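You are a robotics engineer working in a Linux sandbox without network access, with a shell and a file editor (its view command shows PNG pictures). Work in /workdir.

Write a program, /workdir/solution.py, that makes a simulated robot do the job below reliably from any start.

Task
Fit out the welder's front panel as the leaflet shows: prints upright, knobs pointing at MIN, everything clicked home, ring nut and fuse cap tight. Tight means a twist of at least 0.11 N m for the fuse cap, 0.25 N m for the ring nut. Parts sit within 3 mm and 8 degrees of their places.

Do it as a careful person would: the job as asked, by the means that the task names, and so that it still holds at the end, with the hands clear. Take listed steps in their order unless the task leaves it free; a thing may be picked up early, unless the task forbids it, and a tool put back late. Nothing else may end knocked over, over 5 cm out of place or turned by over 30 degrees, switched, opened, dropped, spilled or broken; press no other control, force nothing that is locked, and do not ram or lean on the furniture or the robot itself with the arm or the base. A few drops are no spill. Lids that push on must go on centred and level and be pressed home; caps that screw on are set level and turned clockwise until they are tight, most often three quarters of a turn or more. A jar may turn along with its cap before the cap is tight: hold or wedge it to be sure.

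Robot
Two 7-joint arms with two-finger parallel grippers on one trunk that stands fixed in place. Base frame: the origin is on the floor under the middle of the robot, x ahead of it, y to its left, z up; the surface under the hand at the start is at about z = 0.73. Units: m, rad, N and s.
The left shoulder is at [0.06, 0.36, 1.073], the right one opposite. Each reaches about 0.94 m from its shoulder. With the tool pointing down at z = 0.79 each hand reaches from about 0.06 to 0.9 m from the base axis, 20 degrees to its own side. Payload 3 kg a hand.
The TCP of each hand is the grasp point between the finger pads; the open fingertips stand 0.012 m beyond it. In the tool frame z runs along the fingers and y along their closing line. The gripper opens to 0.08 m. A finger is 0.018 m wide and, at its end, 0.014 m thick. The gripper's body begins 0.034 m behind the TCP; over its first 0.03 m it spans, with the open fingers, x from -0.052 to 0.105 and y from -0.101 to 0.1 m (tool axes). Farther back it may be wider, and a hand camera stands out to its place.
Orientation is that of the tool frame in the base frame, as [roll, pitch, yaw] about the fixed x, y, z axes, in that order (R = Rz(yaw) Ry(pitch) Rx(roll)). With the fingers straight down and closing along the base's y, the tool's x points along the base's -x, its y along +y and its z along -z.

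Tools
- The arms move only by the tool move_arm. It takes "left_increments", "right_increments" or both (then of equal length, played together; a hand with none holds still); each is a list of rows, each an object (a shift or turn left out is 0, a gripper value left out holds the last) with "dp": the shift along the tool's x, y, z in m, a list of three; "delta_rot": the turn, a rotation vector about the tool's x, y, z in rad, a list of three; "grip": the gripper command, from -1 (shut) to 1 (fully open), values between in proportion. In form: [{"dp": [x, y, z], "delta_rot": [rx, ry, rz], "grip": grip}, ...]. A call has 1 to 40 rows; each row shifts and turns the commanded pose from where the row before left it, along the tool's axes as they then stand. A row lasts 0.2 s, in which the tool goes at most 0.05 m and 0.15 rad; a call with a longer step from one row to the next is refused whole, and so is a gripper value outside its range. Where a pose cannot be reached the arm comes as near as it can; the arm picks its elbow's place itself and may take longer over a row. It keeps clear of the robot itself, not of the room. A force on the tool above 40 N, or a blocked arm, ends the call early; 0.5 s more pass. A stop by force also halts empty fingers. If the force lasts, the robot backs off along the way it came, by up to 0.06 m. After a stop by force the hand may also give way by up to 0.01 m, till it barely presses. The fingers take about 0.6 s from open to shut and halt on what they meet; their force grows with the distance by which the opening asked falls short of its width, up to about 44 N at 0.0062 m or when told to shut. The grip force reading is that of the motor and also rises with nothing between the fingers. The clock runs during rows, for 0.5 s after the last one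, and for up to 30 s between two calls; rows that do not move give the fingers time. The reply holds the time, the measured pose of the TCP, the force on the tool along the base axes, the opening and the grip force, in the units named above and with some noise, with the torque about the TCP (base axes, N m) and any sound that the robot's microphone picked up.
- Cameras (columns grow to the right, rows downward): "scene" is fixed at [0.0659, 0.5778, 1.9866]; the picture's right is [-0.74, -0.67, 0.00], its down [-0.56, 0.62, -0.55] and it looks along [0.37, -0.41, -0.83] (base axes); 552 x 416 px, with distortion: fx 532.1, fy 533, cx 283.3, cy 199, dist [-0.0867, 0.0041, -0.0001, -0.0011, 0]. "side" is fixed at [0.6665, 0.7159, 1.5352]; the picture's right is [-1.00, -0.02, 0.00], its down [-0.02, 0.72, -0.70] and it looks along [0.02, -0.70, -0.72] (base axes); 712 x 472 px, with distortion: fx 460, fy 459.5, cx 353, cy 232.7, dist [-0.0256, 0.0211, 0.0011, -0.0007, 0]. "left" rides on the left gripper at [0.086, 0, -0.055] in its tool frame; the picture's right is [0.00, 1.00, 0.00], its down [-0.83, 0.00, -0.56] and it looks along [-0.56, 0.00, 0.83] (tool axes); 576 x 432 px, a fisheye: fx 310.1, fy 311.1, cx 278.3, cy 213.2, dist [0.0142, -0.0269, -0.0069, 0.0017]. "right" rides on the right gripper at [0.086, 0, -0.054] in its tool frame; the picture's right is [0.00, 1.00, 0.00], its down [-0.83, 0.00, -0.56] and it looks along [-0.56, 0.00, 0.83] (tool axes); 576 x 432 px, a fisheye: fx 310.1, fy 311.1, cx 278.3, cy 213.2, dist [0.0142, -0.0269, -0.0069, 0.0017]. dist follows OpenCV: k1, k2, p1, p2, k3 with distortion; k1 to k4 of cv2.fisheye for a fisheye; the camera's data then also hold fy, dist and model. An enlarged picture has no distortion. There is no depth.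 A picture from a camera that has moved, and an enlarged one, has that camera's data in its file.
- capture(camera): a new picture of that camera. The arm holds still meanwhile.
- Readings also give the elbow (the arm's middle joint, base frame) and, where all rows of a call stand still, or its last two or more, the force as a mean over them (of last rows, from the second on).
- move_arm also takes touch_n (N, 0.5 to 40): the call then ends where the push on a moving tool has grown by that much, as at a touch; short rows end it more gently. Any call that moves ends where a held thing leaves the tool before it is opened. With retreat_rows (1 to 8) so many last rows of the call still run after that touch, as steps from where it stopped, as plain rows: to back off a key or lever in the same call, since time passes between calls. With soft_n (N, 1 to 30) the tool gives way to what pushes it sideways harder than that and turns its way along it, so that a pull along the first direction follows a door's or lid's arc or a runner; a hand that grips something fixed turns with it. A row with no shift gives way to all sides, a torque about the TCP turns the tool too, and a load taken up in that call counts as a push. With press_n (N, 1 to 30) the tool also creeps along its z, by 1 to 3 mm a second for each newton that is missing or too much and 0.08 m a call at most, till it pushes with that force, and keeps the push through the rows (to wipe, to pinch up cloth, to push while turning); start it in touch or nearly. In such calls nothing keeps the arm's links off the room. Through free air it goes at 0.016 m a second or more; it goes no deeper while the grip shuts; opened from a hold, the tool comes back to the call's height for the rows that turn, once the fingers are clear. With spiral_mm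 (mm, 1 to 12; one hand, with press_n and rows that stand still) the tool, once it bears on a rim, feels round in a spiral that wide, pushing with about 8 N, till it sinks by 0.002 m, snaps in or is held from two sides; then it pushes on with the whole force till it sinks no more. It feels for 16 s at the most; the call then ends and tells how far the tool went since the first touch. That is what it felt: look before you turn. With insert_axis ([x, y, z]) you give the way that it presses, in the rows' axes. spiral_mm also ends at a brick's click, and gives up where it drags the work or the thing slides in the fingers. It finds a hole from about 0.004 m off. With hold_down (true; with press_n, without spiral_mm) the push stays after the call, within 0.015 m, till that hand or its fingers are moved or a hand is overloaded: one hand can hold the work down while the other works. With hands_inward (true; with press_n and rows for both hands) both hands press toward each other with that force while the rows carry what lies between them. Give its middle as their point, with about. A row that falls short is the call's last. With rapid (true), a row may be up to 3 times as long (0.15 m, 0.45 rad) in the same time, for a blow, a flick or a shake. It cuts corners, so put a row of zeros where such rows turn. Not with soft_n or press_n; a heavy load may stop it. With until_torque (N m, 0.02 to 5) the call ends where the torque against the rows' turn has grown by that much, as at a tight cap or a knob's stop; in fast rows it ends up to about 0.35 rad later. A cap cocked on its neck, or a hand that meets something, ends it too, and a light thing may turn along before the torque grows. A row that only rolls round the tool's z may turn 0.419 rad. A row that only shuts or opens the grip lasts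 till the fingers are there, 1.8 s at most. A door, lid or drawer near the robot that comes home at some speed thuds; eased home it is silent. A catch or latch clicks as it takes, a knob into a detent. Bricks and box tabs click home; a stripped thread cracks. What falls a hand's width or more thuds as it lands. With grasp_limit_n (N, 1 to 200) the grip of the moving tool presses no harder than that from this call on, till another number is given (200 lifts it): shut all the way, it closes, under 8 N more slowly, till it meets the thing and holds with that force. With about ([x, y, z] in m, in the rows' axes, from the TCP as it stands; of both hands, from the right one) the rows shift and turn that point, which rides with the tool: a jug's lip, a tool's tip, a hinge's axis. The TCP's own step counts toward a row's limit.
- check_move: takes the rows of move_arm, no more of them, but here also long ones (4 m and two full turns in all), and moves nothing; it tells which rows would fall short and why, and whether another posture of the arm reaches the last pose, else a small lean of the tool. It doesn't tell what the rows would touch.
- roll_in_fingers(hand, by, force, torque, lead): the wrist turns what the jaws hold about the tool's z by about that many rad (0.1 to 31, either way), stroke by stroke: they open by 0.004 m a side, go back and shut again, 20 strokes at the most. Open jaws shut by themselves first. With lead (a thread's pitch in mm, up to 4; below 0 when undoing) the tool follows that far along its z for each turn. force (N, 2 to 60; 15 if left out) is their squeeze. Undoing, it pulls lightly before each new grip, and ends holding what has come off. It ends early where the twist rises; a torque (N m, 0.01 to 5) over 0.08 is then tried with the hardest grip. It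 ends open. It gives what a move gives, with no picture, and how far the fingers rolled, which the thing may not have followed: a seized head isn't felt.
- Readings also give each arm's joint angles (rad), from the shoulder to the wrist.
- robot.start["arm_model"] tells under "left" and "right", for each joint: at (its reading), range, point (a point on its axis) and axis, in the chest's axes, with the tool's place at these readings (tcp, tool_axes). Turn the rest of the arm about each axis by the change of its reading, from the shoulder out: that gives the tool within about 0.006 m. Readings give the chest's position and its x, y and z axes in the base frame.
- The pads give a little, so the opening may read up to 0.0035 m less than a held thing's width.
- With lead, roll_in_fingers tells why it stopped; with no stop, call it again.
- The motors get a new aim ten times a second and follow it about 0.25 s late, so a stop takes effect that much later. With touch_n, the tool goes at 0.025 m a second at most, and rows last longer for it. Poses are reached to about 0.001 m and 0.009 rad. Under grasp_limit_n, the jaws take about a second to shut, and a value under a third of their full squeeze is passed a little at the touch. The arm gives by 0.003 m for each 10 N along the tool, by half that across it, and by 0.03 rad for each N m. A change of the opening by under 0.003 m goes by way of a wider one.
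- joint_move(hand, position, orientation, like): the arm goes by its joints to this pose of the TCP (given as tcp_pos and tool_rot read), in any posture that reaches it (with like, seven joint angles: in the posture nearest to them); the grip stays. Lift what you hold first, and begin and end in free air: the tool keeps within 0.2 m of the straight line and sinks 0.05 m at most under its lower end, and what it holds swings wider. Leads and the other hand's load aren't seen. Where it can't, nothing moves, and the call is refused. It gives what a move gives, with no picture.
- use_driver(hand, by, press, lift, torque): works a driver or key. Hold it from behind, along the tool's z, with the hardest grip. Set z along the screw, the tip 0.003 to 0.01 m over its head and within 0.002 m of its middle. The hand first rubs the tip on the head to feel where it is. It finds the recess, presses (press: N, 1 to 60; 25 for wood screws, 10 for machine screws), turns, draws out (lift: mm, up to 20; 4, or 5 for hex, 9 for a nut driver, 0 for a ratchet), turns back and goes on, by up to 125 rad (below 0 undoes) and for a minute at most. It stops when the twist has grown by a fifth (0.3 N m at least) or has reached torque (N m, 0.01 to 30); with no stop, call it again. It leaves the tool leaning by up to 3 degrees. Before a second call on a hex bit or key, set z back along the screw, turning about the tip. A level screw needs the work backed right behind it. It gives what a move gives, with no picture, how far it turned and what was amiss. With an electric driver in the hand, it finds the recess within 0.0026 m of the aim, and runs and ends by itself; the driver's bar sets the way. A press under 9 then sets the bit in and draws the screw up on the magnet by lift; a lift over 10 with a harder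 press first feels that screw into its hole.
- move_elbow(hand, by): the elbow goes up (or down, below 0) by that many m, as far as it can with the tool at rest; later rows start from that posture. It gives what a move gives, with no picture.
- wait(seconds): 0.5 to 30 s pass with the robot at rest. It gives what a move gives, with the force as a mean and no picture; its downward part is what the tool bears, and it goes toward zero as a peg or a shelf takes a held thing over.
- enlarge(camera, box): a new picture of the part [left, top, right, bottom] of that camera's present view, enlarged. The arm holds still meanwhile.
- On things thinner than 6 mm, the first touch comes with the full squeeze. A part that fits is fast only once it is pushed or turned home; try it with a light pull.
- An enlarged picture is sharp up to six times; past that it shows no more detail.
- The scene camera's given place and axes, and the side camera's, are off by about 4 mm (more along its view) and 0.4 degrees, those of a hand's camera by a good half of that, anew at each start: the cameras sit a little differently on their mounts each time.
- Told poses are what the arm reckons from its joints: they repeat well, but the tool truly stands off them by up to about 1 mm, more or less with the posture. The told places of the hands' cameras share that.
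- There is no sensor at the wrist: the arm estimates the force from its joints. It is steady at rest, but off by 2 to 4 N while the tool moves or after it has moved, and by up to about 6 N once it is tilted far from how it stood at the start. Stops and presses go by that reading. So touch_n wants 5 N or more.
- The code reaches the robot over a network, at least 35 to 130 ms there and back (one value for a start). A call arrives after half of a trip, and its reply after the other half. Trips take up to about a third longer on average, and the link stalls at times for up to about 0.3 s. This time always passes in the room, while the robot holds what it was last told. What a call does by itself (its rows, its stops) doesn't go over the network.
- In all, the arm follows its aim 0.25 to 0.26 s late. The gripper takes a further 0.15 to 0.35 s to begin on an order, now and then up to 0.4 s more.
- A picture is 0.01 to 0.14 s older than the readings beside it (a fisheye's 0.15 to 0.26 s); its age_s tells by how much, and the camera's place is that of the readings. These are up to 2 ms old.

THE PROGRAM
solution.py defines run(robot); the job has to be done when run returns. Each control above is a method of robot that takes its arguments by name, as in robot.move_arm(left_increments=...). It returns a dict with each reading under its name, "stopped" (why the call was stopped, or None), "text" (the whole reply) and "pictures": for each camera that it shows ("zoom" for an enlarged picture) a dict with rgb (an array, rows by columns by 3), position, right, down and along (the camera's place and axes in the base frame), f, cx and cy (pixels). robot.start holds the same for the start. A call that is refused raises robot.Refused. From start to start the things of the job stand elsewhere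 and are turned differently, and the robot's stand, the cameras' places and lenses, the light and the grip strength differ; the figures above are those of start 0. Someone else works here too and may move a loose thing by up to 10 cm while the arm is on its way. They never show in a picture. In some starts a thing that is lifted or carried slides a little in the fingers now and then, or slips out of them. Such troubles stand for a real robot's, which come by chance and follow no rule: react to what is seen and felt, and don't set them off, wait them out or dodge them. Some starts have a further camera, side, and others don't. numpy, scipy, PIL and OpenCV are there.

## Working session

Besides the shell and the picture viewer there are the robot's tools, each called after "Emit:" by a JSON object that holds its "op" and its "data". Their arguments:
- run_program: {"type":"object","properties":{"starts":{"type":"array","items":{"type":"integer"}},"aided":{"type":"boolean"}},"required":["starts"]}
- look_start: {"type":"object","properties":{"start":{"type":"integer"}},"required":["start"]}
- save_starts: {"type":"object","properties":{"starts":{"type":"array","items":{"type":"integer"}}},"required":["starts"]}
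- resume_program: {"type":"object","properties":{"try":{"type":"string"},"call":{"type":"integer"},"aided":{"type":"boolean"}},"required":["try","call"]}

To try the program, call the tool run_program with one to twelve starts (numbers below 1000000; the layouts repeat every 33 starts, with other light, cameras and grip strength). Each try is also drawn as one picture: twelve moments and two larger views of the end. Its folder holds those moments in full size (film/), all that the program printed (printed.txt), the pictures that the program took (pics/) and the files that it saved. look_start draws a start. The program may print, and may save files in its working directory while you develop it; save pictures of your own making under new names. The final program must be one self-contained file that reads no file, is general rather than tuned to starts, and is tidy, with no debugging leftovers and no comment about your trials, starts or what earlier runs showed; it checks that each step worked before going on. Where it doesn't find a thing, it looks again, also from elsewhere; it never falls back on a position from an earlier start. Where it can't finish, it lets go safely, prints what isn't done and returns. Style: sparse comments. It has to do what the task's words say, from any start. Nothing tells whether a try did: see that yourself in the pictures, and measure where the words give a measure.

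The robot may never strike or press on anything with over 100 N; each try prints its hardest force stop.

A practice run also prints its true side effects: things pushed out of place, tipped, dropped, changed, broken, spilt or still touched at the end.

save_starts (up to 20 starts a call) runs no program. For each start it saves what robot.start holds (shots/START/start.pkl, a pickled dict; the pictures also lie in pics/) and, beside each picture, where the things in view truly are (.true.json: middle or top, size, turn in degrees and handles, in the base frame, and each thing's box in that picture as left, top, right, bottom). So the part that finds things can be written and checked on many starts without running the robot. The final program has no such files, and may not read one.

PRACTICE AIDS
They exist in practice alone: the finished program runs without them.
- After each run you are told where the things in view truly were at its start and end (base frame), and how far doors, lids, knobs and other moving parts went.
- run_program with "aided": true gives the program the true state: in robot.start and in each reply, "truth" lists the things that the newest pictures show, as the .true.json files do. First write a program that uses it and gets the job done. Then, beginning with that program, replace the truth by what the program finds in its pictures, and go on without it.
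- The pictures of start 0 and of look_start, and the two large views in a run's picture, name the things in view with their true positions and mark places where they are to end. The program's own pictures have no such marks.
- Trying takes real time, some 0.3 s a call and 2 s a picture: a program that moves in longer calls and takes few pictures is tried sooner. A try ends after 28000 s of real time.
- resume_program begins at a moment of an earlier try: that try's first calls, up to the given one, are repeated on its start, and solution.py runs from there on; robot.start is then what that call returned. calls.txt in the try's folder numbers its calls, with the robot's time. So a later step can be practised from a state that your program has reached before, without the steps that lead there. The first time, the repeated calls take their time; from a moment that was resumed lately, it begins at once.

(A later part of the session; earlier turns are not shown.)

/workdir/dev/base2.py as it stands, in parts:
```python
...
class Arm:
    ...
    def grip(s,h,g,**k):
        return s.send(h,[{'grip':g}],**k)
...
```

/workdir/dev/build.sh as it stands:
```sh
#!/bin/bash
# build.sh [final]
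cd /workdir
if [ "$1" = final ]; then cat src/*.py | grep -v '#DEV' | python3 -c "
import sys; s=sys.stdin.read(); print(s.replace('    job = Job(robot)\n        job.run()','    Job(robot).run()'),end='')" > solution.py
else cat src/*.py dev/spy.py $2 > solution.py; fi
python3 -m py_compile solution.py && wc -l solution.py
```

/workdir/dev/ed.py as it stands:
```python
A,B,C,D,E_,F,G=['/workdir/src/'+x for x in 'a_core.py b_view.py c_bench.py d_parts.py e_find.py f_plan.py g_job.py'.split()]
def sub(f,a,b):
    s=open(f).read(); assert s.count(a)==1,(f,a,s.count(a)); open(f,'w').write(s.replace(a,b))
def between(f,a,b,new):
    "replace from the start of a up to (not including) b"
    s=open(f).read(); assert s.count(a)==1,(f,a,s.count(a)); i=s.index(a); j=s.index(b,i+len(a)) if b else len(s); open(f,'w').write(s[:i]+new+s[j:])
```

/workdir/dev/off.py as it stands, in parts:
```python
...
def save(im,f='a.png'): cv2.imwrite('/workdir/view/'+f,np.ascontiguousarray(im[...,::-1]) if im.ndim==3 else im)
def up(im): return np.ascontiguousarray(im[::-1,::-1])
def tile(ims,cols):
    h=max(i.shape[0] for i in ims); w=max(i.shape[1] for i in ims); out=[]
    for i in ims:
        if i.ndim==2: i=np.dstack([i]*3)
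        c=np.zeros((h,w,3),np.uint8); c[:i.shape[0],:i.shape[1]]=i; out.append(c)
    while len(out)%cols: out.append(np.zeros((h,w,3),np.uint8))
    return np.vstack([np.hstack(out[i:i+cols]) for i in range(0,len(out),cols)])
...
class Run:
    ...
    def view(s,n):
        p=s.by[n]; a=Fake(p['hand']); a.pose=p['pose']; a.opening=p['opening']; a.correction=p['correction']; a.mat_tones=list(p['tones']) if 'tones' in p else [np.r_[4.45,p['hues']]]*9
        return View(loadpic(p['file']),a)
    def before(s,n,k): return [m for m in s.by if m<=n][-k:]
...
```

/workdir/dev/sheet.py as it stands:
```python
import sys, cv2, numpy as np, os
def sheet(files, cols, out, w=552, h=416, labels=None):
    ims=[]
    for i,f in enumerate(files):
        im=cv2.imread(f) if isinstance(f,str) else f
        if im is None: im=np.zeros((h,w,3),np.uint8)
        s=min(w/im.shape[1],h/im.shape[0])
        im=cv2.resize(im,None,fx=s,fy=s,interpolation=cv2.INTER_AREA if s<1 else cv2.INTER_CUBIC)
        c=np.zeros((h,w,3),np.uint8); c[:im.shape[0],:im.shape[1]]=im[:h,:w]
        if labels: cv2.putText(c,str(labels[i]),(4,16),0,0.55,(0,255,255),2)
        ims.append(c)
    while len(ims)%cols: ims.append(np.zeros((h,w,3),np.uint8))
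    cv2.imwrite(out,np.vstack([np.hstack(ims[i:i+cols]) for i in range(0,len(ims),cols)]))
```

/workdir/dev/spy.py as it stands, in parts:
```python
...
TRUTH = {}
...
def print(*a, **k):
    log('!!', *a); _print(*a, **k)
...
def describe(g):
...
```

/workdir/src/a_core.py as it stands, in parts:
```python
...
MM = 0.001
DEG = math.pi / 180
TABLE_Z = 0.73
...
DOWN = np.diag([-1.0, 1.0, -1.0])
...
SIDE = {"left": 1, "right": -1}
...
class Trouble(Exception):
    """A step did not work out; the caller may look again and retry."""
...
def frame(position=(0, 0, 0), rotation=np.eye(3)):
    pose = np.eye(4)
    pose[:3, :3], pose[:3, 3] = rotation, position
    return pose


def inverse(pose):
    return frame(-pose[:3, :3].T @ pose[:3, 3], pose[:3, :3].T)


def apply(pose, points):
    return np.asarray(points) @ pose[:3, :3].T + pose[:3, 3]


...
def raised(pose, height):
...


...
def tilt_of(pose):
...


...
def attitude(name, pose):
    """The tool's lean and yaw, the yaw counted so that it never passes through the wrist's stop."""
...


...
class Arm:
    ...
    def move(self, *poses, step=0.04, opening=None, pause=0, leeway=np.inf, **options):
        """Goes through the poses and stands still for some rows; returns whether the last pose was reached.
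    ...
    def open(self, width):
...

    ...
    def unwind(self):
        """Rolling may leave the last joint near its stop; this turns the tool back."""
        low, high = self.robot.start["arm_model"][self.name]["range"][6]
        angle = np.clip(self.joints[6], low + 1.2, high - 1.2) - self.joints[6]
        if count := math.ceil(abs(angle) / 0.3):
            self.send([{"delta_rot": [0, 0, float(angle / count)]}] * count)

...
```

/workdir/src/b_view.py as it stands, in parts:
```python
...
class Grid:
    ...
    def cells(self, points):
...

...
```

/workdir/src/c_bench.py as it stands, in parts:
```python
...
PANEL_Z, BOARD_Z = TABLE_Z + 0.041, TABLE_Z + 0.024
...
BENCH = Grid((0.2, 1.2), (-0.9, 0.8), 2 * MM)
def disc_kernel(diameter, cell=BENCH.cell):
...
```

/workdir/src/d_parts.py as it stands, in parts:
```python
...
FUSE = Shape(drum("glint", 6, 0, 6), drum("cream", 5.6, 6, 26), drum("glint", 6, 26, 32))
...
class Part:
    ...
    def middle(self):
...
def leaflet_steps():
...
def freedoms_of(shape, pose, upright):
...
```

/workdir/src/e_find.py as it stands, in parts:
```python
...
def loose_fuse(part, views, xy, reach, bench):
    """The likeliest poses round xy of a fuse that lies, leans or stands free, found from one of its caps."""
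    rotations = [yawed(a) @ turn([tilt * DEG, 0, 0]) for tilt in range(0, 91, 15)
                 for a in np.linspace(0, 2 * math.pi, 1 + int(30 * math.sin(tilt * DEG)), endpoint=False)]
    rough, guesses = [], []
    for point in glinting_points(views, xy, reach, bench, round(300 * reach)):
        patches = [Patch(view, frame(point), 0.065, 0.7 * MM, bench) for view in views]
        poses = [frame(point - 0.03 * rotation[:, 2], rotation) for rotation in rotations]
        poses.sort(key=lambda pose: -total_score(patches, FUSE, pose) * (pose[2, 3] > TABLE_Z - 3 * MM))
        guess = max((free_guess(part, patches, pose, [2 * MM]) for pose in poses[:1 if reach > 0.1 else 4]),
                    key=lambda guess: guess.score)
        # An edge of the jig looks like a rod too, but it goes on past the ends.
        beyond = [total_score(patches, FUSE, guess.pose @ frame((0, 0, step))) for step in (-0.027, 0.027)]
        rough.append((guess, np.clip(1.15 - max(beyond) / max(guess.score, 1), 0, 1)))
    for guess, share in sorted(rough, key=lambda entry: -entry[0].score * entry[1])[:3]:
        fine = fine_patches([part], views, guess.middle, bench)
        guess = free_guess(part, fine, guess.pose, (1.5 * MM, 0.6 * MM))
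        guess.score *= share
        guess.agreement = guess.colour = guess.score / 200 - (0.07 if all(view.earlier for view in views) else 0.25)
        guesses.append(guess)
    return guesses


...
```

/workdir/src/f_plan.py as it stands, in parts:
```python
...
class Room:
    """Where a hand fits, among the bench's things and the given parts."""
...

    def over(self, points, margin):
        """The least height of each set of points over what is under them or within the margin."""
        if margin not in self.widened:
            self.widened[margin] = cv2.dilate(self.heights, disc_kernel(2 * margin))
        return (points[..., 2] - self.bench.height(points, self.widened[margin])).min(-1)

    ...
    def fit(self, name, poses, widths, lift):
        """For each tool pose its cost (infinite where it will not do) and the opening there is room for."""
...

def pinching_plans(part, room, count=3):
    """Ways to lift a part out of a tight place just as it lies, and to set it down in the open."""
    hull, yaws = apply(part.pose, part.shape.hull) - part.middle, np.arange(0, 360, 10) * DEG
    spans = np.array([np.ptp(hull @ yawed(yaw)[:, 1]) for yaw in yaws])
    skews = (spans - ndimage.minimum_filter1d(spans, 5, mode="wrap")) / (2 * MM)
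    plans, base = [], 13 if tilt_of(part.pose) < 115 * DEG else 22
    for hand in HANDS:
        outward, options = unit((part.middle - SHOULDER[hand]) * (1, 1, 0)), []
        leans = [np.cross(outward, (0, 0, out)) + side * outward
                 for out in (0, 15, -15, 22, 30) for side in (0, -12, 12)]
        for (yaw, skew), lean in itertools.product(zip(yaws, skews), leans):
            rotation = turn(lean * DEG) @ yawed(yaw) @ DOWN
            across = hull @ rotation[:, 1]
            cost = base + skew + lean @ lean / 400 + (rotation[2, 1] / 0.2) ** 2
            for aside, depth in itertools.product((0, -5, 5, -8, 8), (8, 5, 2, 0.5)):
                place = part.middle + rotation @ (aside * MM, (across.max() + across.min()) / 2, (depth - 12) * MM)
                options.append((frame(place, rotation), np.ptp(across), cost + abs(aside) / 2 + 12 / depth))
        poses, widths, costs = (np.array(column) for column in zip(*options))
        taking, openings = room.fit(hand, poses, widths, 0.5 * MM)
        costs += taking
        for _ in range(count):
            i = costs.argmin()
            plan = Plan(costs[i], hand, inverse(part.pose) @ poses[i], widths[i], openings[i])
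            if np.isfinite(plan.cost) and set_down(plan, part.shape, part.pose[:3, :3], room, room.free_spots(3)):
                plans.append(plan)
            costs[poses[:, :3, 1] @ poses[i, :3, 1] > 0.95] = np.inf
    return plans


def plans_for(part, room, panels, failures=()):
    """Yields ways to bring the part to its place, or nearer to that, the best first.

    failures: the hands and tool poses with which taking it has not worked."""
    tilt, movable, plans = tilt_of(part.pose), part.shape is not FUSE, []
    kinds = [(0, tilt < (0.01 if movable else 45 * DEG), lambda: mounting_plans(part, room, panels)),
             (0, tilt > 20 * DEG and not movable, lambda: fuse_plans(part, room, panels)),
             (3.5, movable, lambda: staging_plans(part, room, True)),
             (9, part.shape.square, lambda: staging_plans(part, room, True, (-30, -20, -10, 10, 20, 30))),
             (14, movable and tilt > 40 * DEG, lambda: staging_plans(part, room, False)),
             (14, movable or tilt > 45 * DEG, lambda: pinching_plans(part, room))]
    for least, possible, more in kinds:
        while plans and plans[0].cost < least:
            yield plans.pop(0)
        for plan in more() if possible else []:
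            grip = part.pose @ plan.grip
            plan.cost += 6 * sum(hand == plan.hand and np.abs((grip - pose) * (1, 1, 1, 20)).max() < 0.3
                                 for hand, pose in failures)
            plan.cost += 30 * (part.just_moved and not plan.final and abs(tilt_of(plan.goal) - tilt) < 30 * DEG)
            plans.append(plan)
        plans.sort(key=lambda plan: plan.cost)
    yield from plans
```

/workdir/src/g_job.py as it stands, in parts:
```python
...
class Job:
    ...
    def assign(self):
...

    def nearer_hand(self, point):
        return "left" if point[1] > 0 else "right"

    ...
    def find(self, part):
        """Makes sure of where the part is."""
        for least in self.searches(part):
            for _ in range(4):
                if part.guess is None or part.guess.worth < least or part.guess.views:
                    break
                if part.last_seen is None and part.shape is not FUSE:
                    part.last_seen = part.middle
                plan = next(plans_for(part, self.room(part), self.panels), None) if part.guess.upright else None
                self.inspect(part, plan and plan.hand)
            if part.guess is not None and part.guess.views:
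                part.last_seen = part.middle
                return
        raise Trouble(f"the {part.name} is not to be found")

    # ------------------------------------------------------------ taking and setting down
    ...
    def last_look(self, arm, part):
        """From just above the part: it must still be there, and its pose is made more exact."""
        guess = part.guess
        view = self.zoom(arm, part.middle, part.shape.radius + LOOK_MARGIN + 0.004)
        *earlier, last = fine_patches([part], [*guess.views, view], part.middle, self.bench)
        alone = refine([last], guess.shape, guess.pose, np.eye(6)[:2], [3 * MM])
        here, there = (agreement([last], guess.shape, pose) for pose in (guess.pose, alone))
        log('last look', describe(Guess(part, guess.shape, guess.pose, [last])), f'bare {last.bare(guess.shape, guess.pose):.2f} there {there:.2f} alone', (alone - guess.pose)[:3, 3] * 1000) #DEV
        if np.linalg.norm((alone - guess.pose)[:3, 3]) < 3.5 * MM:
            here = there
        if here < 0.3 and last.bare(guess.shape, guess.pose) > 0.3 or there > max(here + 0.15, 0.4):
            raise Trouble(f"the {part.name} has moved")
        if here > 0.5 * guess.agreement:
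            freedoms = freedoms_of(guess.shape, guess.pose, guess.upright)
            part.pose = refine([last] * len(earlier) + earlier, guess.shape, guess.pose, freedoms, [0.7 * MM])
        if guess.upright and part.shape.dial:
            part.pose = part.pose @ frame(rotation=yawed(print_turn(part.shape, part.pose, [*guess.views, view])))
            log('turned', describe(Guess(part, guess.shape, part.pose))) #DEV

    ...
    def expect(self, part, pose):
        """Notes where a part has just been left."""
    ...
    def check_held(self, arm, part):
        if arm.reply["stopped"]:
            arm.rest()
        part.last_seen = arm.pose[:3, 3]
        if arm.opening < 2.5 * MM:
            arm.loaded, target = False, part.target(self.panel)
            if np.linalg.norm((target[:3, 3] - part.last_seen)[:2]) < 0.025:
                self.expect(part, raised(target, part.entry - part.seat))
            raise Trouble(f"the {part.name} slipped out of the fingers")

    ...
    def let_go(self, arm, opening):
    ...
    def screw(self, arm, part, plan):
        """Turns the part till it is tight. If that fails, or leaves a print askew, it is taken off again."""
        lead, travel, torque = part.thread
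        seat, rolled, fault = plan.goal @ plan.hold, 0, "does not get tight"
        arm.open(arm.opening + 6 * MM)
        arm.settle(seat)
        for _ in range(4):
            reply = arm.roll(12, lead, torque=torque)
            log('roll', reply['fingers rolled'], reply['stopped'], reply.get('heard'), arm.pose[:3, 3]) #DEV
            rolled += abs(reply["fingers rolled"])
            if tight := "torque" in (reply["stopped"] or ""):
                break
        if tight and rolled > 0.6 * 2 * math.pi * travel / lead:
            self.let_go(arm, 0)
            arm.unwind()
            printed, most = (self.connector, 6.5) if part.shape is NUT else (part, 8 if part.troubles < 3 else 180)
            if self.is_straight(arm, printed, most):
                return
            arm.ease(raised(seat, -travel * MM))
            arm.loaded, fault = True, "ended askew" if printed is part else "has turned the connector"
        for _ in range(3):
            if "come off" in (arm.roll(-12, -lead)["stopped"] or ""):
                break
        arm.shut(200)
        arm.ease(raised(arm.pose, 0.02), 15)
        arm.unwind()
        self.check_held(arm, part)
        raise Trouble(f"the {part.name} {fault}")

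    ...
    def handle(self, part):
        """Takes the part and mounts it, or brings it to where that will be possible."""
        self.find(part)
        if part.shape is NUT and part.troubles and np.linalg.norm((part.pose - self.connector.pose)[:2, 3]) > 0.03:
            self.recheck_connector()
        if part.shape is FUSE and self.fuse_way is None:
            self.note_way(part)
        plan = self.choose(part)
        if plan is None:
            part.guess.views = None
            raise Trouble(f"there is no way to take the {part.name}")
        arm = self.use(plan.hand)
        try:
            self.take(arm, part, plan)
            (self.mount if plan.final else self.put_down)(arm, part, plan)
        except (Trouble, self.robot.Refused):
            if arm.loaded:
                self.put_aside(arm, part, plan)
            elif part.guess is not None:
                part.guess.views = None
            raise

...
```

```bash
cd /workdir; cat > /tmp/t.py <<'E'
exec(open('/workdir/dev/off.py').read())
for run,a,b in (('033_start326',352,372),('033_start341',311,331),('033_start328',200,235)):
    R=Run(run); print(run)
    for n,l,r,e,p in R.joints:
        if a<=n<=b:
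            k=0 if run!='033_start328' else 2
            pose=frame(p[k],Rotation.from_euler('xyz',p[k+1]).as_matrix())
            print(n,np.round(l if not k else r,2),np.round(p[k],3),(attitude('left' if not k else 'right',pose)/DEG).round())
E
python3 /tmp/t.py; sed -n '360,372p' runs/033_start326/calls.txt | cut -c1-220
```

```text
033_start326
352 [ 0.77  1.03  0.    1.17 -0.02  0.93 -0.37] [ 0.604 -0.174  0.797] [  0.  -1. -66.]
353 [ 0.77  1.03  0.    1.17 -0.02  0.93 -0.37] [ 0.604 -0.174  0.797] [  0.  -1. -66.]
354 [ 0.77  1.04  0.01  1.15 -0.01  0.95 -0.38] [ 0.604 -0.173  0.797] [ -0.   0. -66.]
355 [ 0.46  1.12  0.51  1.13 -0.55  1.02 -2.72] [ 0.604 -0.174  0.796] [   1.   -0. -214.]
356 [ 0.48  1.11  0.47  1.13 -0.52  1.01 -2.43] [ 0.605 -0.174  0.795] [   1.   -1. -196.]
357 [ 0.48  1.11  0.47  1.13 -0.52  1.01 -2.43] [ 0.605 -0.174  0.795] [   1.   -1. -196.]
358 [ 0.47  1.03  0.49  1.16 -0.5   1.06 -2.43] [ 0.604 -0.174  0.84 ] [   1.   -1. -196.]
360 [ 0.7   1.05  0.12  1.16 -0.13  0.94 -0.31] [ 0.604 -0.173  0.794] [ -0.  -0. -66.]
361 [ 0.59  1.07  0.29  1.15 -0.32  0.96 -0.81] [ 0.604 -0.173  0.796] [  0.  -0. -99.]
362 [ 0.88  1.04 -0.17  1.14  0.17  0.98  1.78] [ 0.604 -0.175  0.804] [ 1.  0. 61.]
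363 [ 0.88  1.05 -0.17  1.14  0.17  0.98  1.78] [ 0.604 -0.175  0.803] [ 1.  0. 61.]
364 [ 0.89  1.01 -0.17  1.15  0.16  1.    1.78] [ 0.604 -0.174  0.823] [ 1.  0. 61.]
365 [ 1.42  1.58 -1.48  1.07  1.53  1.49  2.07] [ 0.603 -0.176  0.823] [   0.    0. -261.]
366 [ 1.42  1.53 -1.45  1.08  1.47  1.49  2.07] [ 0.604 -0.176  0.843] [   0.    0. -261.]
367 [ 1.43  1.58 -1.59  1.09  1.59  1.59  2.07] [ 0.603 -0.174  0.866] [   0.    0. -261.]
368 [ 1.43  1.59 -1.59  1.09  1.59  1.59  2.07] [ 0.603 -0.174  0.865] [   0.    0. -261.]
369 [ 1.42  1.61 -1.47  1.07  1.55  1.47  2.07] [ 0.601 -0.176  0.808] [   0.    0. -261.]
370 [ 1.42  1.61 -1.47  1.07  1.55  1.47  2.07] [ 0.601 -0.176  0.808] [   0.    0. -261.]
371 [ 1.43  1.49 -1.42  1.1   1.42  1.48  2.07] [ 0.601 -0.176  0.852] [   0.    0. -261.]
372 [ 1.58  1.44 -1.64  1.25  1.47  1.68  2.04] [ 0.56  -0.176  0.96 ] [   0.    0. -261.]
033_start341
311 [ 0.77  0.82 -0.12  1.58  0.12  0.74 -0.02] [ 0.604 -0.074  0.797] [ -0.  -0. -36.]
312 [ 0.77  0.82 -0.12  1.58  0.12  0.74 -0.02] [ 0.604 -0.074  0.797] [ -0.  -0. -36.]
313 [ 0.77  0.82 -0.12  1.58  0.12  0.74 -0.02] [ 0.605 -0.073  0.797] [ -0.  -0. -36.]
314 [ 0.26  0.9   0.5   1.55 -0.54  0.83 -2.24] [ 0.604 -0.074  0.796] [   0.    0. -184.]
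315 [ 0.31  0.89  0.44  1.55 -0.48  0.82 -1.73] [ 0.604 -0.074  0.795] [   1.    0. -153.]
316 [ 0.31  0.89  0.44  1.55 -0.48  0.82 -1.73] [ 0.604 -0.074  0.795] [   1.    0. -153.]
317 [ 0.29  0.81  0.47  1.57 -0.45  0.88 -1.75] [ 0.604 -0.074  0.84 ] [   1.    0. -153.]
319 [ 0.6   0.82  0.09  1.57 -0.09  0.75  0.11] [ 0.606 -0.074  0.795] [  0.   0. -35.]
320 [ 0.46  0.83  0.25  1.57 -0.26  0.76 -0.39] [ 0.604 -0.074  0.797] [ -0.   0. -69.]
321 [ 0.87  0.82 -0.23  1.58  0.25  0.76  1.94] [ 0.605 -0.073  0.803] [-0. -0. 81.]
322 [ 0.87  0.82 -0.23  1.58  0.25  0.76  1.94] [ 0.604 -0.073  0.803] [-0. -0. 81.]
323 [ 0.87  0.78 -0.24  1.59  0.24  0.79  1.94] [ 0.604 -0.073  0.824] [-0. -0. 81.]
324 [ 1.55  1.45 -1.36  1.5   1.44  1.38  2.07] [ 0.604 -0.074  0.824] [  -0.    0. -246.]
325 [ 1.56  1.42 -1.38  1.51  1.41  1.39  2.07] [ 0.605 -0.073  0.843] [  -0.    0. -246.]
326 [ 1.58  1.56 -1.56  1.51  1.57  1.56  2.07] [ 0.604 -0.073  0.865] [  -0.    0. -245.]
327 [ 1.58  1.56 -1.56  1.51  1.57  1.56  2.07] [ 0.604 -0.073  0.865] [  -0.    0. -245.]
328 [ 1.57  1.6  -1.44  1.49  1.59  1.44  2.07] [ 0.604 -0.074  0.798] [  -0.    0. -245.]
329 [ 1.57  1.59 -1.44  1.49  1.59  1.44  2.07] [ 0.604 -0.074  0.798] [  -0.    0. -245.]
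330 [ 1.58  1.5  -1.46  1.51  1.5   1.46  2.07] [ 0.604 -0.074  0.843] [  -0.    0. -245.]
331 [ 1.72  1.43 -1.66  1.64  1.43  1.64  2.07] [ 0.56  -0.073  0.96 ] [  -1.   -0. -245.]
033_start328
200 [-0.15 -0.45  0.12  2.19  0.06  1.39 -0.05] [ 0.48 -0.36  1.2 ] [ 0. -0. -0.]
201 [-0.15 -0.44  0.12  2.19  0.05  1.39 -0.05] [ 0.48 -0.36  1.2 ] [-0. -0.  0.]
203 [-0.15 -0.44  0.12  2.19  0.05  1.39 -0.05] [ 0.48  -0.36   1.199] [-0. -0.  0.]
205 [-0.15 -0.44  0.12  2.19  0.05  1.39 -0.05] [ 0.48 -0.36  1.2 ] [-0. -0.  0.]
207 [-0.15 -0.44  0.12  2.19  0.05  1.39 -0.05] [ 0.48  -0.36   1.199] [-0. -0.  0.]
208 [-0.15 -0.44  0.12  2.19  0.05  1.39 -0.05] [ 0.48  -0.36   1.199] [-0. -0.  0.]
209 [-0.23 -0.09  0.66  2.75 -0.28  0.22  0.71] [ 0.457 -0.174  0.906] [ -0. -16.   0.]
211 [-0.15  0.52  0.6   1.68 -0.32  1.46  0.03] [ 0.606 -0.174  0.961] [-12.  21.  30.]
213 [-0.56  0.59  0.79  1.82 -0.31  1.12 -1.22] [ 0.654 -0.259  0.925] [ 5. 12. 90.]
214 [-0.75  0.7   0.9   1.82 -0.34  1.   -1.83] [ 0.679 -0.301  0.907] [ 14.   8. 120.]
216 [-0.44  0.88  0.9   1.51 -0.59  1.26 -2.37] [ 0.706 -0.193  0.906] [  2.  11. 168.]
217 [-0.05  1.12  0.86  0.98 -0.74  1.6  -3.02] [ 0.731 -0.099  0.905] [ -8.  14. 210.]
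219 [-0.52  0.69  1.19  1.86 -0.61  1.36 -2.76] [ 0.56  -0.1    0.961] [ -8.  13. 210.]
220 [-0.16 -0.45  0.13  2.19  0.06  1.39 -0.06] [ 0.48 -0.36  1.2 ] [-0. -0.  0.]
221 [ 0.14  0.42  0.28  2.1  -0.53  0.44  0.86] [ 0.628 -0.102  0.888] [ -0. -16.  -0.]
223 [ 0.24  0.95  0.4   1.06 -0.52  1.58 -0.4 ] [ 0.702 -0.084  0.905] [-21.  12.  60.]
225 [-0.37  0.89  0.81  1.51 -0.39  1.04 -1.64] [ 0.724 -0.156  0.889] [ 14.   8. 120.]
227 [-0.85  0.39  1.21  2.19 -0.12  0.86 -1.67] [ 0.56  -0.157  0.96 ] [ 14.   8. 120.]
228 [-0.16 -0.45  0.13  2.19  0.06  1.39 -0.06] [ 0.48 -0.36  1.2 ] [0. 0. 0.]
230 [ 0.06  0.13  0.18  2.    0.04  1.15 -1.27] [ 0.592 -0.222  1.025] [ 1.  8. 86.]
231 [ 0.1   0.89  0.36  1.35 -0.15  1.18 -2.41] [ 0.695 -0.094  0.835] [  3.  16. 163.]
233 [ 0.15  0.96  0.34  1.24 -0.18  1.28 -2.39] [ 0.695 -0.093  0.822] [ -1.  18. 164.]
234 [ 0.15  0.96  0.34  1.24 -0.18  1.28 -2.38] [ 0.694 -0.092  0.822] [ -1.  18. 163.]
235 [ 0.15  1.02  0.33  1.22 -0.19  1.24 -2.39] [ 0.695 -0.094  0.791] [ -1.  18. 164.]
360 841.5 s move_arm
361 911.0 s roll_in_fingers
362 945.9 s roll_in_fingers
363 946.7 s move_arm
364 948.1 s move_arm
365 950.0 s move_arm
366 951.4 s move_arm
367 952.6 s move_arm
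368 953.4 s move_arm
369 956.6 s move_arm
370 957.8 s move_arm
371 959.5 s move_arm
372 960.9 s move_arm
```

```bash
cd /workdir; export OMP_NUM_THREADS=1; rm -f view/a.png; cat > /tmp/t.py <<'E'
exec(open('/workdir/dev/off.py').read())
R=Run('033_start330'); ns=R.before(130,3); V=[R.view(j) for j in ns]
part=leaflet_steps()[9]; t=R.by[ns[-1]]['truth']['panel fuse']; TRUTH['panel fuse']=t; print(t, apply(inverse(R.panel),t['centre'])*1000)
G=loose_fuse(part,V,np.array(t['centre'][:2]),0.035,R.B); g=max(G,key=lambda g:g.worth); print(describe(g), g.pose[:3,2])
room=Room(R.B,[])
for dz in (0,-2*MM):
    part.pose=raised(g.pose,dz); plan=next(plans_for(part,room,R.panels),None); print(dz,plan and (plan.hand,plan.cost,plan.width))
c=np.round(BENCH.cells(g.middle)).astype(int); h=R.B.floor[c[0]-25:c[0]+26,c[1]-25:c[1]+26]
im=np.uint8(np.clip((h-TABLE_Z)/0.05,0,1)*255); im=cv2.resize(im,None,fx=6,fy=6,interpolation=0); im=np.dstack([im]*3)
for p in apply(g.pose,FUSE.hull): q=(BENCH.cells(p)-c+25.5)*6; cv2.circle(im,(int(q[1]),int(q[0])),1,(255,0,0),-1)
save(tile([up(im)]+[R.im(j,306) for j in ns],4))
E
python3 /tmp/t.py
```

```text
{'name': 'panel fuse', 'centre': [0.594, -0.239, 0.733], 'size': [0.006, 0.006, 0.032], 'yaw': 129.0, 'tilt': 90, 'foot_top_z': [0.729, 0.737]} [168.901 -66.289 -38.14 ]
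122/122/w3504 e0.3,0.5,z2.5 T89/90 [0.772 0.635 0.023]
0 None
-0.002 None
```

View /workdir/view/a.png

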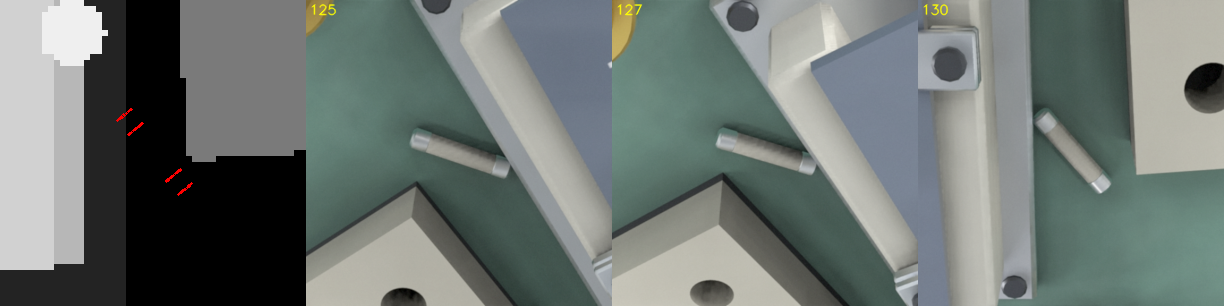

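```bash
cd /workdir; export OMP_NUM_THREADS=1; python3 - <<'E'
exec(open('/workdir/dev/ed.py').read())
sub(A,'''float(angle / count)]''','''float(-SIDE[self.name] * angle / count)]''')
sub(G,'''(part, 8 if part.troubles < 3 else 180)''','''(part, 8 if part.attempts < 8 else 180)''')
sub(G,'''            part.last_seen = arm.pose[:3, 3]
            self.let_go(arm, plan.opening)
''','''            part.last_seen = arm.pose[:3, 3]
            self.expect(part, arm.pose @ inverse(plan.hold))
            self.let_go(arm, plan.opening)
''')
sub(G,'''            part.guess.views = None
            raise Trouble(f"there is no way to take the {part.name}")''','''            self.doubt(part)
            raise Trouble(f"there is no way to take the {part.name}")''')
sub(G,'''            elif part.guess is not None:
                part.guess.views = None
            raise''','''            elif part.guess is not None:
                self.doubt(part)
            raise''')
sub(G,'''    def nearer_hand(self, point):''','''    def doubt(self, part):
        """The part needs a new look; a weak guess that keeps giving trouble is set aside."""
        guess = part.guess
        if guess.views and part.troubles > 1 and not guess.coloured and guess.agreement < 0.7:
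            part.ruled_out.append(guess.middle)
        guess.views = None
        self.assign()

    def nearer_hand(self, point):''')
sub(G,'''                return
        raise Trouble(f"the {part.name} is not to be found")''','''                return
        part.ruled_out = []
        self.assign()
        raise Trouble(f"the {part.name} is not to be found")''')
sub(F,'''def pinching_plans(part, room, count=3):''','''def pinches(shape, hull):
    """Shifts of the pads along their width, each with the points of the hull (in tool axes) that they close on."""
    if shape is not FUSE:
        return [(aside, hull) for aside in np.array([0, -5, 5, -8, 8]) * MM]
    rings = np.linspace(hull[:20], hull[-20:], 17)
    offsets = {aside: np.abs(rings[..., 0].mean(1) - aside) for aside in np.arange(-18, 19, 2) * MM}
    return [(aside, np.vstack(rings[off < 12.5 * MM])) for aside, off in offsets.items() if (off < 8.5 * MM).sum() > 2]


def pinching_plans(part, room, count=3):''')
between(F,'''            across = hull @ rotation[:, 1]
            cost = base''','''        poses, widths, costs = (np.array(column) for column in zip(*options))''','''            cost = base + skew + lean @ lean / 400 + (rotation[2, 1] / 0.2) ** 2
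            for aside, held in pinches(part.shape, hull @ rotation):
                (_, y, z), width = (held.min(0) + held.max(0)) / 2, np.ptp(held[:, 1])
                for depth in (8, 5, 2, 0.5):
                    place = part.middle + rotation @ (aside, y, z + (depth - 12) * MM)
                    options.append((frame(place, rotation), width, cost + abs(aside) / (2 * MM) + 12 / depth))
''')
sub(E_,'''        guess.score *= share
''','''        gaps = np.array([TABLE_Z, BOARD_Z, PANEL_Z]) + 3 * MM - guess.middle[2]
        if abs(guess.pose[2, 2]) < 0.1 and np.abs(gaps).min() < 3 * MM:
            guess.move(raised(guess.pose, min(gaps, key=abs)))
        guess.score *= share
''')
E
grep -n "def pinching_plans" -B9 -A30 src/f_plan.py
```

```text
325-def pinches(shape, hull):
326-    """Shifts of the pads along their width, each with the points of the hull (in tool axes) that they close on."""
327-    if shape is not FUSE:
328-        return [(aside, hull) for aside in np.array([0, -5, 5, -8, 8]) * MM]
329-    rings = np.linspace(hull[:20], hull[-20:], 17)
330-    offsets = {aside: np.abs(rings[..., 0].mean(1) - aside) for aside in np.arange(-18, 19, 2) * MM}
331-    return [(aside, np.vstack(rings[off < 12.5 * MM])) for aside, off in offsets.items() if (off < 8.5 * MM).sum() > 2]
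332-
333-
334:def pinching_plans(part, room, count=3):
335-    """Ways to lift a part out of a tight place just as it lies, and to set it down in the open."""
336-    hull, yaws = apply(part.pose, part.shape.hull) - part.middle, np.arange(0, 360, 10) * DEG
337-    spans = np.array([np.ptp(hull @ yawed(yaw)[:, 1]) for yaw in yaws])
338-    skews = (spans - ndimage.minimum_filter1d(spans, 5, mode="wrap")) / (2 * MM)
339-    plans, base = [], 13 if tilt_of(part.pose) < 115 * DEG else 22
340-    for hand in HANDS:
341-        outward, options = unit((part.middle - SHOULDER[hand]) * (1, 1, 0)), []
342-        leans = [np.cross(outward, (0, 0, out)) + side * outward
343-                 for out in (0, 15, -15, 22, 30) for side in (0, -12, 12)]
344-        for (yaw, skew), lean in itertools.product(zip(yaws, skews), leans):
345-            rotation = turn(lean * DEG) @ yawed(yaw) @ DOWN
346-            cost = base + skew + lean @ lean / 400 + (rotation[2, 1] / 0.2) ** 2
347-            for aside, held in pinches(part.shape, hull @ rotation):
348-                (_, y, z), width = (held.min(0) + held.max(0)) / 2, np.ptp(held[:, 1])
349-                for depth in (8, 5, 2, 0.5):
350-                    place = part.middle + rotation @ (aside, y, z + (depth - 12) * MM)
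351-                    options.append((frame(place, rotation), width, cost + abs(aside) / (2 * MM) + 12 / depth))
352-        poses, widths, costs = (np.array(column) for column in zip(*options))
353-        taking, openings = room.fit(hand, poses, widths, 0.5 * MM)
354-        costs += taking
355-        for _ in range(count):
356-            i = costs.argmin()
357-            plan = Plan(costs[i], hand, inverse(part.pose) @ poses[i], widths[i], openings[i])
358-            if np.isfinite(plan.cost) and set_down(plan, part.shape, part.pose[:3, :3], room, room.free_spots(3)):
359-                plans.append(plan)
360-            costs[poses[:, :3, 1] @ poses[i, :3, 1] > 0.95] = np.inf
361-    return plans
362-
363-
364-def plans_for(part, room, panels, failures=()):
```

```bash
cd /workdir; export OMP_NUM_THREADS=1; python3 - <<'E'
exec(open('/workdir/dev/ed.py').read())
sub(E_,'''        gaps = np.array([TABLE_Z, BOARD_Z, PANEL_Z]) + 3 * MM - guess.middle[2]
        if abs(guess.pose[2, 2]) < 0.1 and np.abs(gaps).min() < 3 * MM:
            guess.move(raised(guess.pose, min(gaps, key=abs)))
''','''        gap = min(np.array([TABLE_Z, BOARD_Z, PANEL_Z]) + 3 * MM - guess.middle[2], key=abs)
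        if abs(guess.pose[2, 2]) < 0.1 and abs(gap) < 3 * MM:
            guess.pose, guess.middle = raised(guess.pose, gap), guess.middle + (0, 0, gap)
''')
sub(G,'freedoms_of(guess.shape, guess.pose, guess.upright)','freedoms_of(guess.shape, guess.pose, guess.upright or guess.shape is FUSE)')
between(F,'def pinches(shape, hull):','def pinching_plans','''def pinches(shape, hull):
    """Shifts of the pads along their width, each with the points of the hull (in tool axes) that they close on."""
    asides = np.array([0, -5, 5, -8, 8, -13, 13, -18, 18]) * MM
    if shape is not FUSE:
        return [(aside, hull) for aside in asides[:5]]
    rings = np.linspace(hull[:20], hull[-20:], 17)
    offsets = np.abs(rings[..., 0].mean(1) - asides[:, None])
    return [(aside, np.vstack(rings[off < 12.5 * MM])) for aside, off in zip(asides, offsets)
            if np.count_nonzero(off < 8.5 * MM) > 2]


''')
sub(F,'''        taking, openings = room.fit(hand, poses, widths, 0.5 * MM)
''','''        taking, openings = np.hstack([room.fit(hand, poses[chunk], widths[chunk], 0.5 * MM)
                                      for chunk in np.array_split(np.arange(len(poses)), 30)])
''')
E
cat >> /tmp/t.py <<'E'
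import time; t0=time.time()
part.pose=g.pose
for plan in plans_for(part,room,R.panels): print(plan.hand,round(plan.cost,1),plan.width,plan.opening,apply(inverse(part.pose@plan.grip),part.middle)*1000,tilt_of(part.pose@plan.grip@frame(rotation=DOWN))/DEG)
print(time.time()-t0)
E
python3 /tmp/t.py; rm -f /tmp/gap_*; timeout 500 python3 dev/gap.py
```

```text
{'name': 'panel fuse', 'centre': [0.594, -0.239, 0.733], 'size': [0.006, 0.006, 0.032], 'yaw': 129.0, 'tilt': 90, 'foot_top_z': [0.729, 0.737]} [168.901 -66.289 -38.14 ]
122/122/w3504 e0.3,0.5 T89/90 [0.772 0.635 0.023]
0 None
-0.002 None
2.102614164352417
300 164 [199. -61. -14.] err [0.  0.6 0. ] T90 right final 6.3 w6 tip -2.4 x -0 lean 50 0s
300 211 [ 76. -59.   2.] err [ 0.4 -0.2  1. ] T90 right final 7.4 w6 tip -2.4 x -0 lean 50 0s
300 253 [ 53. -76.   2.] err [ 5.   0.7 -2.3] T76 NONE 3s
302 118 [163. -73. -32.] err [0.6 0.3 0.1] T68 right stage 35.7 w8 tip -3.8 x -0 lean 12 3s
302 159 [-129. -241.  -38.] err [-0.1  0.1  0. ] T91 left final 1.8 w6 tip -2.2 x 0 lean 44 0s
302 202 [-145. -247.  -38.] err [0. 0. 0.] T90 left final 1.9 w6 tip -2.3 x 0 lean 45 0s
304 116 [196. -48. -38.] err [ 0.  -1.1  0. ] T90 right stage 41.4 w23 tip -2.0 x 5 lean 0 2s
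304 183 [191. -23. -38.] err [-0.5 -1.   0. ] T92 right stage 38.3 w32 tip -2.0 x -0 lean 0 2s
304 224 [150. -44. -30.] err [-2.  -4.5 -2.5] T90 right stage 60.9 w33 tip -0.5 x -8 lean 0 2s
307 125 [122. -76.   3.] err [0.9 0.5 1. ] T88 right final 5.2 w6 tip -2.0 x -0 lean 48 0s
307 166 [178. -58. -37.] err [-1.3 33.2 35.7] T90 NONE 2s
319 119 [179. -67. -38.] err [ 1.1 -1.1  0. ] T92 right stage 68.7 w22 tip -0.6 x 5 lean 0 2s
325 121 [182. -51. -37.] err [-0.8 -0.1  0. ] T90 right stage 37.5 w8 tip -2.0 x -5 lean 0 3s
325 201 [ 107. -138.  -37.] err [-1. -0.  0.] T90 right stage 36.1 w33 tip -2.0 x -0 lean 0 3s
```

```bash
cd /workdir; export OMP_NUM_THREADS=1; python3 - <<'E'
exec(open('/workdir/dev/ed.py').read())
sub(F,'''    def over(self, points, margin):''','''    def shrunk(self):
        """The room with everything drawn a little smaller, for a last try in a tight place."""
        room = Room(self.bench, [])
        room.heights = cv2.erode(self.heights, disc_kernel(6 * MM))
        return room

    def over(self, points, margin):''')
sub(F,'''lambda: pinching_plans(part, room))]''','''lambda: pinching_plans(part, room)),
             (55, movable or tilt > 45 * DEG, lambda: pinching_plans(part, room.shrunk()))]''')
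E
python3 /tmp/t.py
```

```text
{'name': 'panel fuse', 'centre': [0.594, -0.239, 0.733], 'size': [0.006, 0.006, 0.032], 'yaw': 129.0, 'tilt': 90, 'foot_top_z': [0.729, 0.737]} [168.901 -66.289 -38.14 ]
122/122/w3504 e0.3,0.5 T89/90 [0.772 0.635 0.023]
0 ('right', np.float64(65.54703851250444), np.float64(0.028521365356242945))
-0.002 None
right 65.5 0.028521365356242945 0.03252136535624295 [ 0.   0.  11.5] 0.0
right 67.8 0.028394028829941322 0.03239402882994132 [-8.    -1.886 11.453] 0.0
right 68.4 0.028394028829941326 0.03239402882994133 [ 8.     1.886 11.453] 8.537736462515939e-07
5.21681022644043
```

```bash
cd /workdir; dev/build.sh dev dev/x5.py
```

```text
2562 solution.py
```

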